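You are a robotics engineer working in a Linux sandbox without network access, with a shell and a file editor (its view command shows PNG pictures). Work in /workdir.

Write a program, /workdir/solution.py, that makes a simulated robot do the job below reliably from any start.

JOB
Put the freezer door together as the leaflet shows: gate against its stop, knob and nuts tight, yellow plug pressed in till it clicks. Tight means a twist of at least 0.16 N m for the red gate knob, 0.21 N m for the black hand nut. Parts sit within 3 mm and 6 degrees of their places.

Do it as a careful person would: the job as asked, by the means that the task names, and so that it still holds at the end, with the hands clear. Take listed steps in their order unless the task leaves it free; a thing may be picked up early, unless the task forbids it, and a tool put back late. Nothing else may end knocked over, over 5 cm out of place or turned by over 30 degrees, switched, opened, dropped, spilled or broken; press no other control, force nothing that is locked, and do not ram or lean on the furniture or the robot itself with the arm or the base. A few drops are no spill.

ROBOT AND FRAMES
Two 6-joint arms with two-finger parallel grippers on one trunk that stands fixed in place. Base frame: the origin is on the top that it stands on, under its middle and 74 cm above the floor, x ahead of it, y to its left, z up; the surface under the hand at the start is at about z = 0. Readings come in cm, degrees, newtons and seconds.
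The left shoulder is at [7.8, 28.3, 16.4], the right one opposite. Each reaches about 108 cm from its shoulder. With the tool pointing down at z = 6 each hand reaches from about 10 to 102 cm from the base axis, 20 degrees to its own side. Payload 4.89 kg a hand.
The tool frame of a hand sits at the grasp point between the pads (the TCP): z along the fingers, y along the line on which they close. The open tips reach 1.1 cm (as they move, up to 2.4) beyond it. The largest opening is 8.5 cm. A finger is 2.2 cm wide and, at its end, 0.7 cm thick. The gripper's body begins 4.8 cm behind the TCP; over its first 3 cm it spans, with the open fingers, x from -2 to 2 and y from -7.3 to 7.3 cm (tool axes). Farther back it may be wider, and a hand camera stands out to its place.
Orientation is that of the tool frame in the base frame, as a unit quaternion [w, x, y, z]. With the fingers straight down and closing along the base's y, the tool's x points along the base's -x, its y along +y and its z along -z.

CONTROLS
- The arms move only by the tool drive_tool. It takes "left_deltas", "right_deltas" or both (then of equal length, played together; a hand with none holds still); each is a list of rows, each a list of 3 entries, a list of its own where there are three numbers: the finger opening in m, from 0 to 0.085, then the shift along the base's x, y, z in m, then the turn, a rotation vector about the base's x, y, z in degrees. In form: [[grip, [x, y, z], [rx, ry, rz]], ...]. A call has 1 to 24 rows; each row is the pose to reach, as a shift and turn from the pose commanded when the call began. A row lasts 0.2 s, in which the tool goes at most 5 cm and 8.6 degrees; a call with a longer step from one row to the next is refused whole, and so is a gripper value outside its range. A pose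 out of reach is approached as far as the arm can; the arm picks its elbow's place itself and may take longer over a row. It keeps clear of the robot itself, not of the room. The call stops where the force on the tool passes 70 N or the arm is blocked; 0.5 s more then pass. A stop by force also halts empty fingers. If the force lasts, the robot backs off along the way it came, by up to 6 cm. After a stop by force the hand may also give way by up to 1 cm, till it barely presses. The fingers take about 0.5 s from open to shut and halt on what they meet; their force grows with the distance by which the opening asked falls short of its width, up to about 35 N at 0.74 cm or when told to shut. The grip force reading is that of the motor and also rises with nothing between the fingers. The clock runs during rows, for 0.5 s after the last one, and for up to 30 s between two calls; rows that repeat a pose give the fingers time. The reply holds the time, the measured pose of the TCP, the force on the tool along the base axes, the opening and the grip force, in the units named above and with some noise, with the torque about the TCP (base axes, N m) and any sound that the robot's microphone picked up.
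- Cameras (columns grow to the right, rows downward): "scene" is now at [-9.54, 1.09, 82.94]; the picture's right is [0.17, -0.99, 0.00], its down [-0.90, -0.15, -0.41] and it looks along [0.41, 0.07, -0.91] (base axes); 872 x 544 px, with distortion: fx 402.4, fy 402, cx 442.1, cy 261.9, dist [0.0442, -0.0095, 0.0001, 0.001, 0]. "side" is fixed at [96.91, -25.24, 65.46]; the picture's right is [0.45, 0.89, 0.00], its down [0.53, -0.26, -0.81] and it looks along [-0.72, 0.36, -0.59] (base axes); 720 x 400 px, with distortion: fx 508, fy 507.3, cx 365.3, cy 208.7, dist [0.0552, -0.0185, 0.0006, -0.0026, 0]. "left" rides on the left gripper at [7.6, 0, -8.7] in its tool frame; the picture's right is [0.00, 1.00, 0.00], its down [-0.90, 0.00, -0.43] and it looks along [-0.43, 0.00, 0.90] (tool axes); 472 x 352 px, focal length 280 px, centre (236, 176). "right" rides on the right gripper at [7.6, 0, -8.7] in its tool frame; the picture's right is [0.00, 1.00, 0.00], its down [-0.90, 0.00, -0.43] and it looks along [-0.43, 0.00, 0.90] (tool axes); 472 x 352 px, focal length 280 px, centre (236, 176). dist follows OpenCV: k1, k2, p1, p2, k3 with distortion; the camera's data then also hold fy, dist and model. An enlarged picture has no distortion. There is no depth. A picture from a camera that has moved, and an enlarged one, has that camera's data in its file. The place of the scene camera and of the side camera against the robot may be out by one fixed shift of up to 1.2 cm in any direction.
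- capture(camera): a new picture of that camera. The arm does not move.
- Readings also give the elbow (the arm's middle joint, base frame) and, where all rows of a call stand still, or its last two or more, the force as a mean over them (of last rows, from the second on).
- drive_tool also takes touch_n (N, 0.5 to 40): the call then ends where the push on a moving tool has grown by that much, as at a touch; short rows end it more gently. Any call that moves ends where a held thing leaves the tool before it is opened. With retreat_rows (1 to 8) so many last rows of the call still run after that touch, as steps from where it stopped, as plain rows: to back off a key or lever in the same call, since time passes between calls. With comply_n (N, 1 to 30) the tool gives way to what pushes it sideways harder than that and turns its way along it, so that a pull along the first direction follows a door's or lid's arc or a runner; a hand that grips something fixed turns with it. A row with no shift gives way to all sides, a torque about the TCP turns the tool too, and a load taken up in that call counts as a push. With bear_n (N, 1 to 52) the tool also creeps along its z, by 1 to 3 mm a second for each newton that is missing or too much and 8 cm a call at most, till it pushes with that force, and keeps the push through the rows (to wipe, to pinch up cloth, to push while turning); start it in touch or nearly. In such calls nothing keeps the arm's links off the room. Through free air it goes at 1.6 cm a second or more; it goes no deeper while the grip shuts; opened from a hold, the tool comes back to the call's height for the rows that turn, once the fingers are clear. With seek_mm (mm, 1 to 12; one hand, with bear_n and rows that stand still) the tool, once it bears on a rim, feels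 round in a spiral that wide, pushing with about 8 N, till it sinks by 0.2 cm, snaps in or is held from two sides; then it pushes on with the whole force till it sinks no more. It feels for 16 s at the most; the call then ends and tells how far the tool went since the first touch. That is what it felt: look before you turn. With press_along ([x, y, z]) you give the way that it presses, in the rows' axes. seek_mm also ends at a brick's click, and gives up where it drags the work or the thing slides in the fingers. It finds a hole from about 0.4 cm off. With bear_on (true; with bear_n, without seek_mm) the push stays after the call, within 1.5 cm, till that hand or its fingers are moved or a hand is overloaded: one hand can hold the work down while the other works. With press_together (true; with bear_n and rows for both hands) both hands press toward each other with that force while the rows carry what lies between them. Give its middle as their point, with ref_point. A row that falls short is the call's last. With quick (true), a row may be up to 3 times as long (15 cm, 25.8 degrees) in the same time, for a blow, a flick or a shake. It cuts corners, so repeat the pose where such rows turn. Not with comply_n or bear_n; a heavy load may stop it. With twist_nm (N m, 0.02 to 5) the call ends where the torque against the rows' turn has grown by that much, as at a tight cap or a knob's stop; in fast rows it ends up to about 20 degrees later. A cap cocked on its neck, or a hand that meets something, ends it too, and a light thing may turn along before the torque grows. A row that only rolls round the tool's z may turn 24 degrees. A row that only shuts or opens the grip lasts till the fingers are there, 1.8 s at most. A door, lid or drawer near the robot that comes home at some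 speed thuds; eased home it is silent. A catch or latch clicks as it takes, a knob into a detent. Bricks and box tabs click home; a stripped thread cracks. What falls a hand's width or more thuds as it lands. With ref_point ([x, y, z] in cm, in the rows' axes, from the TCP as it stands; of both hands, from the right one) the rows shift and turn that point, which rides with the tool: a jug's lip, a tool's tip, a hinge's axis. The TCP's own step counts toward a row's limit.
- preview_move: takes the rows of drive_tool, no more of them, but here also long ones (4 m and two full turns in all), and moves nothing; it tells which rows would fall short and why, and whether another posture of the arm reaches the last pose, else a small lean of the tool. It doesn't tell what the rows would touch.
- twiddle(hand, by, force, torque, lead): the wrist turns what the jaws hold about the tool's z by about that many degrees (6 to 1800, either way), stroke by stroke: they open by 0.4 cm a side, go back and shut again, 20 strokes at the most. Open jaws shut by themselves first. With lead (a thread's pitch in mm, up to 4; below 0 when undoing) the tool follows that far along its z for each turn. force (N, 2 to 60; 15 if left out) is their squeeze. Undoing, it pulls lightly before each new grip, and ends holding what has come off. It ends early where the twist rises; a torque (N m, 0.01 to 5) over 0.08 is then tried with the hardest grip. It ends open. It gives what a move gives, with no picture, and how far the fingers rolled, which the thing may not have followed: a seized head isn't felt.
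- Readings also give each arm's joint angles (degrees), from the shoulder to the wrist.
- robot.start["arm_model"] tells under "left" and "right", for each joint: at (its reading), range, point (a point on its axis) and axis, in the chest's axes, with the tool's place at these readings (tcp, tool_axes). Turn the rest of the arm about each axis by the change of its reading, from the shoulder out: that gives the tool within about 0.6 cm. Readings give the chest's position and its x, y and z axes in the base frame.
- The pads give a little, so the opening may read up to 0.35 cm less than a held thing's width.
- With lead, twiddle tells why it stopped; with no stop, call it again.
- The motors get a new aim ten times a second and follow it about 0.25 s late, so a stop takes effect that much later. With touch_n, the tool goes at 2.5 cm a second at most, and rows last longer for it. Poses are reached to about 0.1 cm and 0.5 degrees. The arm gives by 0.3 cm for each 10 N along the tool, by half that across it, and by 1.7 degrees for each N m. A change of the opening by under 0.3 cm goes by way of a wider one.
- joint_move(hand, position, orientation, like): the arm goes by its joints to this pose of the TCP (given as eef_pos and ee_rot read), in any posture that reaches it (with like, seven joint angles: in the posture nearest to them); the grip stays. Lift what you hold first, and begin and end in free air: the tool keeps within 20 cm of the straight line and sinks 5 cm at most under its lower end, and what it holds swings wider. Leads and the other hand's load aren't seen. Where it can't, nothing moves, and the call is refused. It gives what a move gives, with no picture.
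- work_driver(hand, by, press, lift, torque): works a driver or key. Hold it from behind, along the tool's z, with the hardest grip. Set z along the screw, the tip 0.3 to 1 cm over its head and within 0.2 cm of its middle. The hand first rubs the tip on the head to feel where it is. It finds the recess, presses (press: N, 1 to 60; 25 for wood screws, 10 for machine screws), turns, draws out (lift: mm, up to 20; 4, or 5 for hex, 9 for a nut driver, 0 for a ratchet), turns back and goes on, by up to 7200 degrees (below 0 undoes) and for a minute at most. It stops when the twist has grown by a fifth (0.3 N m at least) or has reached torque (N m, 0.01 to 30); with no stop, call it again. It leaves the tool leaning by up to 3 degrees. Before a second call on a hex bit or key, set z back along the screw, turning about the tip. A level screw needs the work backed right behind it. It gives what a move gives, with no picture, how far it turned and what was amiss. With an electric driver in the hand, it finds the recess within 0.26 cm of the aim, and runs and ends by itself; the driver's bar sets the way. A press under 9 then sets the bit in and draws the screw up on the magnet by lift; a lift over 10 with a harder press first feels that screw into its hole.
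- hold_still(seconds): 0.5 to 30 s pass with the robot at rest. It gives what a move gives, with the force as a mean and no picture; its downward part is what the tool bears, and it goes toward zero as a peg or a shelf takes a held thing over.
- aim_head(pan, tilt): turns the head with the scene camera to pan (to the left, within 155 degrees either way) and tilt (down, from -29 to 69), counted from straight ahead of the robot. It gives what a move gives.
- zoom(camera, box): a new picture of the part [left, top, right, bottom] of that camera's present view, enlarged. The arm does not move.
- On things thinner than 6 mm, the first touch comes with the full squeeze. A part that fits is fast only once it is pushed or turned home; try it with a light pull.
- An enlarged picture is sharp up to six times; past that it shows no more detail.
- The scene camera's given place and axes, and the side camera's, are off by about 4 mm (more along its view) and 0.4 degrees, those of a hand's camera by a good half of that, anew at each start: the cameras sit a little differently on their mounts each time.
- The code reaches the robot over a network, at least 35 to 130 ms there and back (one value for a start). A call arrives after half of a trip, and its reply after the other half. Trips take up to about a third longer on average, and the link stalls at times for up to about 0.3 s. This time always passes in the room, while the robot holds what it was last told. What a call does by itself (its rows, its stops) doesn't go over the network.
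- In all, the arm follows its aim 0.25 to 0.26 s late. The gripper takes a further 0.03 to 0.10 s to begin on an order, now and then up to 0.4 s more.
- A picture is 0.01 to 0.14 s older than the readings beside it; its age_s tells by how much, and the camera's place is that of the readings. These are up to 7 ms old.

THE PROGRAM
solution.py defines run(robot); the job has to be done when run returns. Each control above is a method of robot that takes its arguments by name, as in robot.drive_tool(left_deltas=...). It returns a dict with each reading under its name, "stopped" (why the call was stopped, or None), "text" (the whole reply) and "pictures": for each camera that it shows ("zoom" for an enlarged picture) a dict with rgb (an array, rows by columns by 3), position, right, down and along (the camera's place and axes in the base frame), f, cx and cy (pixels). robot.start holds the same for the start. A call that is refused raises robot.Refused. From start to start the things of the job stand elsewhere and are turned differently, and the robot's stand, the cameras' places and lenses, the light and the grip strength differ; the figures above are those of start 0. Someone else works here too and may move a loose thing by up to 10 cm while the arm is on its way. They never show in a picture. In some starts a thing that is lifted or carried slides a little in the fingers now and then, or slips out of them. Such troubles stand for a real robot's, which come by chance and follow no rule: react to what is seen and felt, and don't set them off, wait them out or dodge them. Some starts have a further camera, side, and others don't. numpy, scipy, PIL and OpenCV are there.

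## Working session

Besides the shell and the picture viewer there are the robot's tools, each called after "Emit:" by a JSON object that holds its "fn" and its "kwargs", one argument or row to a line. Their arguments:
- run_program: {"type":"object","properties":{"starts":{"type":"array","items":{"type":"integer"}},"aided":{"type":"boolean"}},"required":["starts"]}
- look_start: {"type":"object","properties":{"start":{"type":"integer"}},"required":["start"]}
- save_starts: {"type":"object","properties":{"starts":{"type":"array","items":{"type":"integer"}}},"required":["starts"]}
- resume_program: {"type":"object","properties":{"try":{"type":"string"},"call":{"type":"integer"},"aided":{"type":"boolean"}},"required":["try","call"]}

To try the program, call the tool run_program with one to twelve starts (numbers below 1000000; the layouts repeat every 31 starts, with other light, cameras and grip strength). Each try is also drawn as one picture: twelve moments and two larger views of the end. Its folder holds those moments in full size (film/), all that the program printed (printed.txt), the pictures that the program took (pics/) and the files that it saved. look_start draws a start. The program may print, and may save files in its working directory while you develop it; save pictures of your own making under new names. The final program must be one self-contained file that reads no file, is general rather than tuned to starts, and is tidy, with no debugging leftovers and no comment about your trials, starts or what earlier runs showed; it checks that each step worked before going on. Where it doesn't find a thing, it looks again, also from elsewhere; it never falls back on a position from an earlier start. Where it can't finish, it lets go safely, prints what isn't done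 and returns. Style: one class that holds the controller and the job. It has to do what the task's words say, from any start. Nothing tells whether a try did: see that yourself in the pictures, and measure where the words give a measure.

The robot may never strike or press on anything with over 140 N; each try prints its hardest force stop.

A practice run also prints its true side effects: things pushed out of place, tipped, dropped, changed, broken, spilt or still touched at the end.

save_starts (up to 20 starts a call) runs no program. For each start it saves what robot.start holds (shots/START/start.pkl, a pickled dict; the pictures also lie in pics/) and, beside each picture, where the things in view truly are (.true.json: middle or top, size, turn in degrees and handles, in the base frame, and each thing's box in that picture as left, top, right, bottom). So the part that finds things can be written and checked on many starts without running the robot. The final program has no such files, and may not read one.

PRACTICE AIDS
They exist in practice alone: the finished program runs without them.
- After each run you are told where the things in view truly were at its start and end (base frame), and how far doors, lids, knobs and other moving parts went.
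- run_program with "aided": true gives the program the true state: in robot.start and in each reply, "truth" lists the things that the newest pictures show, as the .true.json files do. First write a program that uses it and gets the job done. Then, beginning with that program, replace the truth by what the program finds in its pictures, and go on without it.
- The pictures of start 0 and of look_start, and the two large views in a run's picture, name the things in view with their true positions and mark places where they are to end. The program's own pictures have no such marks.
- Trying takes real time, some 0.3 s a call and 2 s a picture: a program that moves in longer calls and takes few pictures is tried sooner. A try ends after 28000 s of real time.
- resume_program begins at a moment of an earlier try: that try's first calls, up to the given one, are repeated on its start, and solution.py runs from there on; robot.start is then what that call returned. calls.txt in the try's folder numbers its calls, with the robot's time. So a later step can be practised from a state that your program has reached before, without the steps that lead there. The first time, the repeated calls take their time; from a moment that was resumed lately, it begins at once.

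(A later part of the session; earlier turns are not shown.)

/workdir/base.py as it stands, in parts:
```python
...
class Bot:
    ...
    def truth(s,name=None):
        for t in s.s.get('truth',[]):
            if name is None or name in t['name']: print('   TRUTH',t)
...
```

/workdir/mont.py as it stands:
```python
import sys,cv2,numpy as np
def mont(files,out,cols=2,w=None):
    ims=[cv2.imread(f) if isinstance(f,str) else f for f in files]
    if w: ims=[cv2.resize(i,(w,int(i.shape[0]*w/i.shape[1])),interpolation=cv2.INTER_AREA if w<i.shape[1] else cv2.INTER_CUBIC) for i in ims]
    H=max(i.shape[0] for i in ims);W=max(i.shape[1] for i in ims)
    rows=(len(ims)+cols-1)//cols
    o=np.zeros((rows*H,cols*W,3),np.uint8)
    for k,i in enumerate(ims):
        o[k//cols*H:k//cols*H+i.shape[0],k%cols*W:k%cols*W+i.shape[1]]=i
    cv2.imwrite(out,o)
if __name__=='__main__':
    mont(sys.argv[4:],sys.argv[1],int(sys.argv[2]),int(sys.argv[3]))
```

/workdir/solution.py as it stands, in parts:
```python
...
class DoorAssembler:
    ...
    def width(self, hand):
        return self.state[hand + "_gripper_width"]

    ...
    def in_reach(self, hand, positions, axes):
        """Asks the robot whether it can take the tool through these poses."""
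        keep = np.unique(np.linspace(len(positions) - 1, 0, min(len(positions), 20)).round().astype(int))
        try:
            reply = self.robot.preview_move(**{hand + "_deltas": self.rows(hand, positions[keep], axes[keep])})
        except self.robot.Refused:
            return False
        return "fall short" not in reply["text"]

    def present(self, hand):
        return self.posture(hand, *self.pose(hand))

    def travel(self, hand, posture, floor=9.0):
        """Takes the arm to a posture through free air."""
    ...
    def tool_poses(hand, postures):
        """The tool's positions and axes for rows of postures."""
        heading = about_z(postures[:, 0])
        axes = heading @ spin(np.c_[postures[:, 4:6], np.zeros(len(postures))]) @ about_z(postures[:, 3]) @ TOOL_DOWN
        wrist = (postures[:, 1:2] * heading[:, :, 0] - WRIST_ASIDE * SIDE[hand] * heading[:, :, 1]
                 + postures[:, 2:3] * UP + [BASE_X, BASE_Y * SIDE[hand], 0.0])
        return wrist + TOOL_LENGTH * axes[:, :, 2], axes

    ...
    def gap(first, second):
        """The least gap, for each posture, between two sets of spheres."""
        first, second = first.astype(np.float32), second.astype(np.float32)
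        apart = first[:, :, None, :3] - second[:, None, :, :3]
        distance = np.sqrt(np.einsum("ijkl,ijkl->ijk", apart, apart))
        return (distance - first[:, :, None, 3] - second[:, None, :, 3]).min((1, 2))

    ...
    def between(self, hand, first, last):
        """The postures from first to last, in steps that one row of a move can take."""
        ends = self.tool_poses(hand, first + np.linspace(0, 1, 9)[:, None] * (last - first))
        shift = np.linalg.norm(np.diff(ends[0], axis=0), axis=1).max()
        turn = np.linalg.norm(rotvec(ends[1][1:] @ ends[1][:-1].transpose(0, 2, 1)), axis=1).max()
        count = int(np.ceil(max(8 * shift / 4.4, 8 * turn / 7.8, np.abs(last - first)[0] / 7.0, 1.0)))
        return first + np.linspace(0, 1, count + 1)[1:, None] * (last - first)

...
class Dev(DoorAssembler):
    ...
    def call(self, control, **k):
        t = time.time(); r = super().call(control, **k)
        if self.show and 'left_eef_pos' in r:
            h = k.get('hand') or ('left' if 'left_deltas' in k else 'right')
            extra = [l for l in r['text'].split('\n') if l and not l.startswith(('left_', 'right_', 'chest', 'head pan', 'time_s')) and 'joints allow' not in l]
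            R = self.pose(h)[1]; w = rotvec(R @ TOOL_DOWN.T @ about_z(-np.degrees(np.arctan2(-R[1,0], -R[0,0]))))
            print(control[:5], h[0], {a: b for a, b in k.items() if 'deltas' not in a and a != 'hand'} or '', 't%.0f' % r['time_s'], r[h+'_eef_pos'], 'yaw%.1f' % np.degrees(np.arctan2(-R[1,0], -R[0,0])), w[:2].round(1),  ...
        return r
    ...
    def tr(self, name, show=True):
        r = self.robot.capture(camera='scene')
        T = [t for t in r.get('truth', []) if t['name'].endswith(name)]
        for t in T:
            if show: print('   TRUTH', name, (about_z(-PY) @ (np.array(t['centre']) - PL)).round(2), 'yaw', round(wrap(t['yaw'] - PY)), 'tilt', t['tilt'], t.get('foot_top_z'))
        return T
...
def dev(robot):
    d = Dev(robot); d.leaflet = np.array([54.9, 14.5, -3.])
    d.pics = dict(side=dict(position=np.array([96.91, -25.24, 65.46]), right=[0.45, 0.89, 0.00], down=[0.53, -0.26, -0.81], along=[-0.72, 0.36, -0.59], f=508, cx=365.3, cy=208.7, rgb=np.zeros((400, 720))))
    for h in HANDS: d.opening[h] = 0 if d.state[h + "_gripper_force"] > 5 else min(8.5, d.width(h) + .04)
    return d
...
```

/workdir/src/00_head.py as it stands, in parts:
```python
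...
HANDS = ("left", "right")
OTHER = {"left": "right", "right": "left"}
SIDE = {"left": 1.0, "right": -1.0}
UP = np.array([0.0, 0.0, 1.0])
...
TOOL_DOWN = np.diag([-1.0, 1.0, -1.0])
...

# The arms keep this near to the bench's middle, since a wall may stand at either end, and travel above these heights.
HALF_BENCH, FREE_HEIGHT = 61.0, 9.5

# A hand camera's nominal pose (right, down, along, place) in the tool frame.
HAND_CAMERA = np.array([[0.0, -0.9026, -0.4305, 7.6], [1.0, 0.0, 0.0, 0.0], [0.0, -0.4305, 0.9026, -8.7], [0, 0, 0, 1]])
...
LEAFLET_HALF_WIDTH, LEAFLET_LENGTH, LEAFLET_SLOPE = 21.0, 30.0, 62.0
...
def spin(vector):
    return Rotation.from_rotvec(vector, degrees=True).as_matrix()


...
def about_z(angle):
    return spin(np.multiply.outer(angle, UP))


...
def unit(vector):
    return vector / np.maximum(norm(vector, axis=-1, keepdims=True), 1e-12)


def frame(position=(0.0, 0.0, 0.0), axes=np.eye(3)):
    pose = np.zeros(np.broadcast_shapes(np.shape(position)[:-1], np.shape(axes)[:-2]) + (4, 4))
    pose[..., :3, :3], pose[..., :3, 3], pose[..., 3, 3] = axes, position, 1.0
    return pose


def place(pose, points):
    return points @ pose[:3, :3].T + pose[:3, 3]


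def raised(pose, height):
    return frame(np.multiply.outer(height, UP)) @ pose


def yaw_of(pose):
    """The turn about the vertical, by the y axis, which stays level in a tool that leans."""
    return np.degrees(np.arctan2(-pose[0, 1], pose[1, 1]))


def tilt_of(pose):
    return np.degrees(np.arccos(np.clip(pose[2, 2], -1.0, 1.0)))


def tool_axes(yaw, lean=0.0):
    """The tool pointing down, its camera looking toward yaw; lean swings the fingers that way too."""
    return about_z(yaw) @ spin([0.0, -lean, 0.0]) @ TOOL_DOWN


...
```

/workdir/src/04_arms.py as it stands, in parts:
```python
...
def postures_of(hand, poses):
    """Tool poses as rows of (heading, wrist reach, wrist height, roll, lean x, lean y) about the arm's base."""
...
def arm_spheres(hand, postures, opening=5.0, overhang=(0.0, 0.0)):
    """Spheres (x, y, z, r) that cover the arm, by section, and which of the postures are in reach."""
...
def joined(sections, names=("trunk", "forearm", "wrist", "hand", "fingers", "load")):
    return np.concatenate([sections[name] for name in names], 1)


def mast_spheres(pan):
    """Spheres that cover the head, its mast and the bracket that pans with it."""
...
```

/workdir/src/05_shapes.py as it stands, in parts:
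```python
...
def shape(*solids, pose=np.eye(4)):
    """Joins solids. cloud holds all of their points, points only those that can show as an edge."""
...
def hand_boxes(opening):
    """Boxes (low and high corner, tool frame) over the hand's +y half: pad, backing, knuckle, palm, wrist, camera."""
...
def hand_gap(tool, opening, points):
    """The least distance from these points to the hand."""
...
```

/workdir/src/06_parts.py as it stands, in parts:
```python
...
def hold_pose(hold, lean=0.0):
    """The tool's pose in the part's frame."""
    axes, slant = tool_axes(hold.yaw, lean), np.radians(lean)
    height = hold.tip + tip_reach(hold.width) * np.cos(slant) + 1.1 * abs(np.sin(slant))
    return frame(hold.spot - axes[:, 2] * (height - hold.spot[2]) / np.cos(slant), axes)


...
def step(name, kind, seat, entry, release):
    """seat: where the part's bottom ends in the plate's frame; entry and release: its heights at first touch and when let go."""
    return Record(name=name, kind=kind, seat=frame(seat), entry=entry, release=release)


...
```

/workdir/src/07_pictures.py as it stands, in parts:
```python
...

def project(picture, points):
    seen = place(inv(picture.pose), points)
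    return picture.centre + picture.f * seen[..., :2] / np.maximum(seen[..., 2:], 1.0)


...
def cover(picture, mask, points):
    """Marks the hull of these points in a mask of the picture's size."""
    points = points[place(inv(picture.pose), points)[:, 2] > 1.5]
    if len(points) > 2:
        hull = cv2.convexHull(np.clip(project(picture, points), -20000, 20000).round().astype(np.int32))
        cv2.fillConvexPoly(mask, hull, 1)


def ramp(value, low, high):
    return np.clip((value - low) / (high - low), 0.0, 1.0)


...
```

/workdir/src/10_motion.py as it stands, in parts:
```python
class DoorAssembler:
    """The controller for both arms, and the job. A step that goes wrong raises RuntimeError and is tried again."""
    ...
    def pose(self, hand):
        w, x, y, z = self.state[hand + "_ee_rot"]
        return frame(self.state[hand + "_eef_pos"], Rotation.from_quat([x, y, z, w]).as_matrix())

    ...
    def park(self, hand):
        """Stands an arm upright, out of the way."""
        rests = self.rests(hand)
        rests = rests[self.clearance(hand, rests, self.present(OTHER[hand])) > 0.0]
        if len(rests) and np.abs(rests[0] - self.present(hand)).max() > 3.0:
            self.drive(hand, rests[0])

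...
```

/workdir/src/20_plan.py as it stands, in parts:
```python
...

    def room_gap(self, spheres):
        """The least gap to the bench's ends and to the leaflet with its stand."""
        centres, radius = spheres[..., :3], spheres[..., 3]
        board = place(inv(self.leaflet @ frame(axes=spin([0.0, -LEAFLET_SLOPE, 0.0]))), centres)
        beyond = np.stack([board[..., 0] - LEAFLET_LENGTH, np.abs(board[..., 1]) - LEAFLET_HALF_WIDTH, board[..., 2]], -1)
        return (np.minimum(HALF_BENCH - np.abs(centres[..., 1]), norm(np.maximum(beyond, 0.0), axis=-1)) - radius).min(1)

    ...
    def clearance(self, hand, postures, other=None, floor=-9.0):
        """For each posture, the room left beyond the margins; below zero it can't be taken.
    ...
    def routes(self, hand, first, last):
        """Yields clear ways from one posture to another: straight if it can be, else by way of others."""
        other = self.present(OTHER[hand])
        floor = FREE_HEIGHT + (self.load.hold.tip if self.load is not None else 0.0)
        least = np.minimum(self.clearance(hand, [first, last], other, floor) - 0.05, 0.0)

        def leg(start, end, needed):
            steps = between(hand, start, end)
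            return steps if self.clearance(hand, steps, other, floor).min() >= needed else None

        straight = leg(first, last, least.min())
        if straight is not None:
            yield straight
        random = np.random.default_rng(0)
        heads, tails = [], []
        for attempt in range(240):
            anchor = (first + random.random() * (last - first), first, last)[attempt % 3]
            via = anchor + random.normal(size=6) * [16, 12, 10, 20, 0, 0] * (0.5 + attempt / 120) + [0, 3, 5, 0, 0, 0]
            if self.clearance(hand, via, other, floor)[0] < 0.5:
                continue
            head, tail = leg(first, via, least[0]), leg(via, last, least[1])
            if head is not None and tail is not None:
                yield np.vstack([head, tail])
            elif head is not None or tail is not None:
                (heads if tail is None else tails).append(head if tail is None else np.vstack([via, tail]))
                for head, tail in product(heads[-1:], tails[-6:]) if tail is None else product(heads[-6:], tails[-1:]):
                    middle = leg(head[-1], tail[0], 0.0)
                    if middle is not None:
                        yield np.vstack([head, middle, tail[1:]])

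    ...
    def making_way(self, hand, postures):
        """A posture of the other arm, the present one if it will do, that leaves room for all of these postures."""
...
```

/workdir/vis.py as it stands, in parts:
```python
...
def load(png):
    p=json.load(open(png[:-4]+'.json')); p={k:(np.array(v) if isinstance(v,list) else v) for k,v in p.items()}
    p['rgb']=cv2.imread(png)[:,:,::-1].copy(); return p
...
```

```bash
cd /workdir && cat > src/25_grasp.py <<'E'

    # ------------------------------------------------------------------ choice of grips

    def things(self):
        """All that is known to stand on the bench."""
        on_plate = [Record(kind=part.kind, pose=self.plate @ part.pose) for part in self.fitted]
        return [Record(kind="plate", pose=self.plate)] + on_plate + self.loose

    def obstacles(self, without=None):
        return np.vstack([place(thing.pose, SHAPES[thing.kind].cloud) for thing in self.things() if thing is not without])

    @staticmethod
    def above(tool):
        """The pose over this one from which the hand comes down, and to which it goes up again."""
        return raised(tool, np.maximum(FREE_HEIGHT + 5.5 - tool[..., 2, 3], 4.0))

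    def ease(self, hand, tools, openings, points):
        """Rates tool poses by the room round the arm and the fingers; below zero a pose can't be used."""
        postures = postures_of(hand, np.concatenate([tools, self.above(tools)]))
        arm = self.clearance(hand, postures).reshape(2, -1).min(0)
        fingers = [min(hand_gap(tool, opening, points) for opening in openings) if room > 0.0 else 0.0
                   for tool, room in zip(tools, arm)]
        room = np.minimum(np.minimum(arm, 3.0), 3.0 * np.array(fingers) - 0.3)
        return room * (1.0 - np.abs(postures[:len(tools), 3]) / 600.0)

    def usable(self, hand, tool):
        return self.making_way(hand, postures_of(hand, np.array([tool, self.above(tool)]))) is not None

    def seating(self, step, hand, hold, grip):
        """The best pose of the tool for seating a part that lies so in the hand, and its rating."""
        seats = self.plate @ raised(step.seat, step.release - step.seat[2, 3]) @ frame(axes=about_z(PARTS[step.kind].turns))
        tools = seats @ inv(grip)
        eases = self.ease(hand, tools, (hold.width, hold.width + RELEASE), self.obstacles())
        for best in np.argsort(-eases):
            if eases[best] > 0.0 and self.usable(hand, tools[best]):
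                return tools[best], eases[best]
        return None, -1.0

    def grasps(self, part, holds, leans=(0.0,)):
        """The ways in which a loose part can be picked up, the easiest first."""
        ways, points = [], self.obstacles(without=part)
        for hand, hold, lean in product(HANDS, holds, leans):
            grip = inv(hold_pose(hold, lean))
            ease = self.ease(hand, (part.pose @ inv(grip))[None], (hold.width, hold.opening), points)[0]
            if ease > 0.0:
                habit = 0.3 * (hand in self.mounts) + 0.01 * SIDE[hand] * part.pose[1, 3] - 0.02 * abs(lean)
                ways.append(Record(hand=hand, kind=part.kind, hold=hold, grip=grip, rating=ease + habit))
        ways.sort(key=lambda way: -way.rating)
        return (way for way in ways if self.usable(way.hand, part.pose @ inv(way.grip)))

    def direct_grasp(self, step, part):
        """A grip with which the part can be both picked up and seated."""
        ways = self.grasps(part, PARTS[part.kind].holds)
        return next((way for way in ways if self.seating(step, way.hand, way.hold, way.grip)[0] is not None), None)

    def free_places(self, kind, near, without=None):
        """Poses on the bench with room all round for this part, the nearest first."""
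        spots = np.array(list(product(np.arange(18.0, 48.0, 3.0), np.arange(-45.0, 46.0, 3.0), [0.0])))
        room = self.room_gap(np.c_[spots, np.full(len(spots), 3.0)][:, None])
        for thing in self.things():
            if thing is not without:
                room = np.minimum(room, norm(spots - thing.pose[:3, 3] * [1, 1, 0], axis=1) - SHAPES[thing.kind].radius)
        spots = spots[room > SHAPES[kind].radius + 2.0]
        for spot in spots[np.argsort(norm(spots - near, axis=1))]:
            yield frame(spot, about_z(AROUND))

    def stopover(self, step, way, part):
        """A pose on the bench in which a part so held can be set down and then be taken with a grip that seats it."""
        points = self.obstacles(without=part)
        for poses in islice(self.free_places(way.kind, part.pose[:3, 3], without=part), 0, 60, 2):
            eases = self.ease(way.hand, poses @ inv(way.grip), (way.hold.width, way.hold.opening), points)
            for best in np.argsort(-eases)[:3]:
                if eases[best] > 1.5 and self.usable(way.hand, poses[best] @ inv(way.grip)):
                    if self.direct_grasp(step, Record(kind=way.kind, pose=poses[best])) is not None:
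                        return poses[best]
        return None
E
python3 - <<'E'
s=open('/workdir/src/00_head.py').read()
s=s.replace('''# The arms keep this near to the bench's middle, since a wall may stand at either end, and travel above these heights.
HALF_BENCH, FREE_HEIGHT = 61.0, 9.5
''','''# The arms keep this near to the bench's middle, since a wall may stand at either end, and travel above this height.
HALF_BENCH, FREE_HEIGHT = 61.0, 9.5

# How far the fingers open to let go of a part.
RELEASE = 0.9
''')
open('/workdir/src/00_head.py','w').write(s)
E
cat > lib.py <<'E'
import glob,pickle,time,sys,json
exec(''.join(open(f).read() for f in sorted(glob.glob('/workdir/src/[0-8]*.py'))))
np.set_printoptions(precision=2, suppress=True, linewidth=170)
def true_pose(t):
    k=t['name'].split()[-1]; c=np.array([*t['centre'][:2],0.])
    if k=='plate': return k,frame(c+about_z(t['yaw'])@[1.2,0,0],about_z(t['yaw']))
    if k=='leaflet': a=t['yaw']+90; return k,frame(c-9.65*about_z(a)[:,0],about_z(a))
    return k,frame(c,about_z(t['yaw']))
def offline(s):
    from truth import truth
    st=pickle.load(open(f'/workdir/shots/{s}/start.pkl','rb')); j=DoorAssembler(Record(start=st))
    j.leaflet=frame([-8,14,0],about_z(172.))
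    for t in truth(s):
        k,P=true_pose(t)
        if k=='plate': j.plate=P
        elif k=='leaflet': j.leaflet=P
        elif k!='carton': j.loose.append(Record(kind=k,pose=P))
    return j
E
cat > feas.py <<'E'
from lib import *
for s in map(int,sys.argv[1:]) if len(sys.argv)>1 else range(21):
    j=offline(s); out=[]; t0=time.time()
    for st in STEPS:
        P=[p for p in j.loose if p.kind==st.kind]
        if not P: out.append(st.kind+'?'); j.fitted.append(Record(kind=st.kind,pose=st.seat)); continue
        part=P[0]; w=j.direct_grasp(st,part)
        if w is None:
            o=f'{st.kind}{part.pose[:2,3].round()} INDIRECT'
            K=PARTS[st.kind]
            for w in islice(j.grasps(part,K.holds+K.shifts,(0,20,-20,35,-35,45,-45)),4):
                q=j.stopover(st,w,part)
                if q is not None: o+=f' {w.hand} lean {tilt_of(w.grip@frame(axes=TOOL_DOWN)):.0f} w{w.hold.width} r{w.rating:.1f} to {q[:2,3]}'; break
            else: o+=' NONE'
            out.append(o)
        else:
            j.mounts[w.hand]=1; e=j.seating(st,w.hand,w.hold,w.grip)[1]
            out.append(w.hand[0]+('' if min(w.rating,e)>1 else f'({st.kind} {w.rating:.1f} {e:.1f})'))
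        j.loose.remove(part) if False else None; j.loose=[p for p in j.loose if p is not part]; j.fitted.append(Record(kind=st.kind,pose=st.seat))
    print(s,*out,'%.1f'%(time.time()-t0),flush=True)
E
python3 feas.py
```

```text
0 r(seal 2.8 0.2) r(gate 2.9 0.9) l bar[ 13. -28.] INDIRECT NONE r(spring 3.0 0.7) r(spring 3.0 0.7) r r l r r 37.8
1 l(seal 3.2 0.2) r(gate 2.4 0.9) l bar[  7. -15.] INDIRECT NONE spring[12.  1.] INDIRECT right lean 35 w1.44 r1.9 to [18.  9.] r(spring 3.3 0.7) l r l r r 36.1
2 seal[  7. -26.] INDIRECT right lean 45 w0.9 r1.4 to [ 21. -24.] r(gate 2.9 0.9) knob[ -0. -15.] INDIRECT right lean 35 w2.9 r1.9 to [ 18. -15.] bar[ 4. 27.] INDIRECT NONE spring[9. 1.] INDIRECT right lean 35 w1.44 r0.4 to [18. -9.] r(spring 2.8 0.7) r r r r plug[8. 7.] INDIRECT right lean 35 w1.78 r2.4 to [18. 18.] 41.5
3 r(seal 2.6 0.2) r(gate 3.0 0.9) l bar[ 16. -35.] INDIRECT NONE r(spring 3.3 0.7) spring[13.  1.] INDIRECT right lean 35 w1.44 r1.9 to [18.  9.] l l l l r 36.0
4 l(seal 3.2 0.2) gate[21. 41.] INDIRECT left lean 20 w5.8 r1.9 to [24. 42.] r bar[ 24. -33.] INDIRECT NONE l(spring 2.8 0.7) r(spring 3.0 0.7) l l l r r 29.0
5 r(seal 2.8 0.2) r r bar[ 19. -23.] INDIRECT NONE l(spring 2.5 0.7) spring[  7. -30.] INDIRECT left lean 20 w1.44 r2.3 to [ 18. -30.] l r l r r 40.1
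6 l(seal 3.2 0.2) r l bar[  2. -13.] INDIRECT NONE r(spring 3.3 0.7) l(spring 2.8 0.7) l r r r r 50.6
7 seal[ 3. 10.] INDIRECT right lean 20 w0.9 r2.4 to [18. 18.] l l bar[ 28. -24.] INDIRECT NONE l(spring 0.9 0.7) l(spring 3.0 0.7) l r chute[ 4. 28.] INDIRECT right lean 0 w4.8 r2.8 to [18. 27.] r r 37.2
8 l(seal 3.2 0.2) r(gate 2.3 0.9) l bar[ 14. -28.] INDIRECT NONE r(spring 3.2 0.7) l(spring 2.8 0.7) r r l r r 26.9
9 seal[ 9. -6.] INDIRECT left lean 35 w0.9 r2.0 to [ 18. -39.] r r bar[ 24. -27.] INDIRECT NONE r(spring 1.3 0.7) l(spring 2.1 0.7) r l l r r 36.2
10 r(seal 2.8 0.2) l(gate 2.9 0.8) r bar[  8. -16.] INDIRECT NONE r(spring 3.3 0.7) r(spring 3.3 0.7) r r r l r 38.4
11 l(seal 3.1 0.2) r l bar[  5. -16.] INDIRECT NONE l(spring 2.8 0.7) l(spring 2.8 0.7) r r r neck[ 27. -50.] INDIRECT right lean 20 w4.26 r2.9 to [ 27. -42.] r 44.2
12 l(seal 3.1 0.2) r l bar[  3. -21.] INDIRECT NONE l(spring 2.9 0.7) spring[10.  3.] INDIRECT right lean 35 w1.44 r1.8 to [18.  9.] l r l r r 15.1
13 r(seal 2.6 0.2) r l bar[ 10. -28.] INDIRECT NONE l(spring 2.8 0.7) l(spring 2.8 0.7) l l l neck[ 19. -47.] INDIRECT left lean 35 w4.26 r1.8 to [ 27. -42.] r 19.5
14 seal[10. -2.] INDIRECT left lean 35 w0.9 r2.0 to [18.  6.] l l bar[ 24. -30.] INDIRECT NONE l(spring 2.0 0.7) l(spring 2.5 0.7) nut[ 26. -46.] INDIRECT right lean 20 w3.15 r2.6 to [ 24. -42.] r r r r 41.4
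15 r(seal 2.8 0.2) l l bar[ 30. -21.] INDIRECT NONE spring[9. 6.] INDIRECT right lean 35 w1.44 r1.9 to [18. 18.] l(spring 3.0 0.7) nut[ 11. -30.] INDIRECT left lean 20 w3.15 r2.2 to [ 18. -30.] l l r r 43.8
Still running in the background as job /tmp/bash_jobs.1000/ed9819e1fa40 (pid 2913).
```

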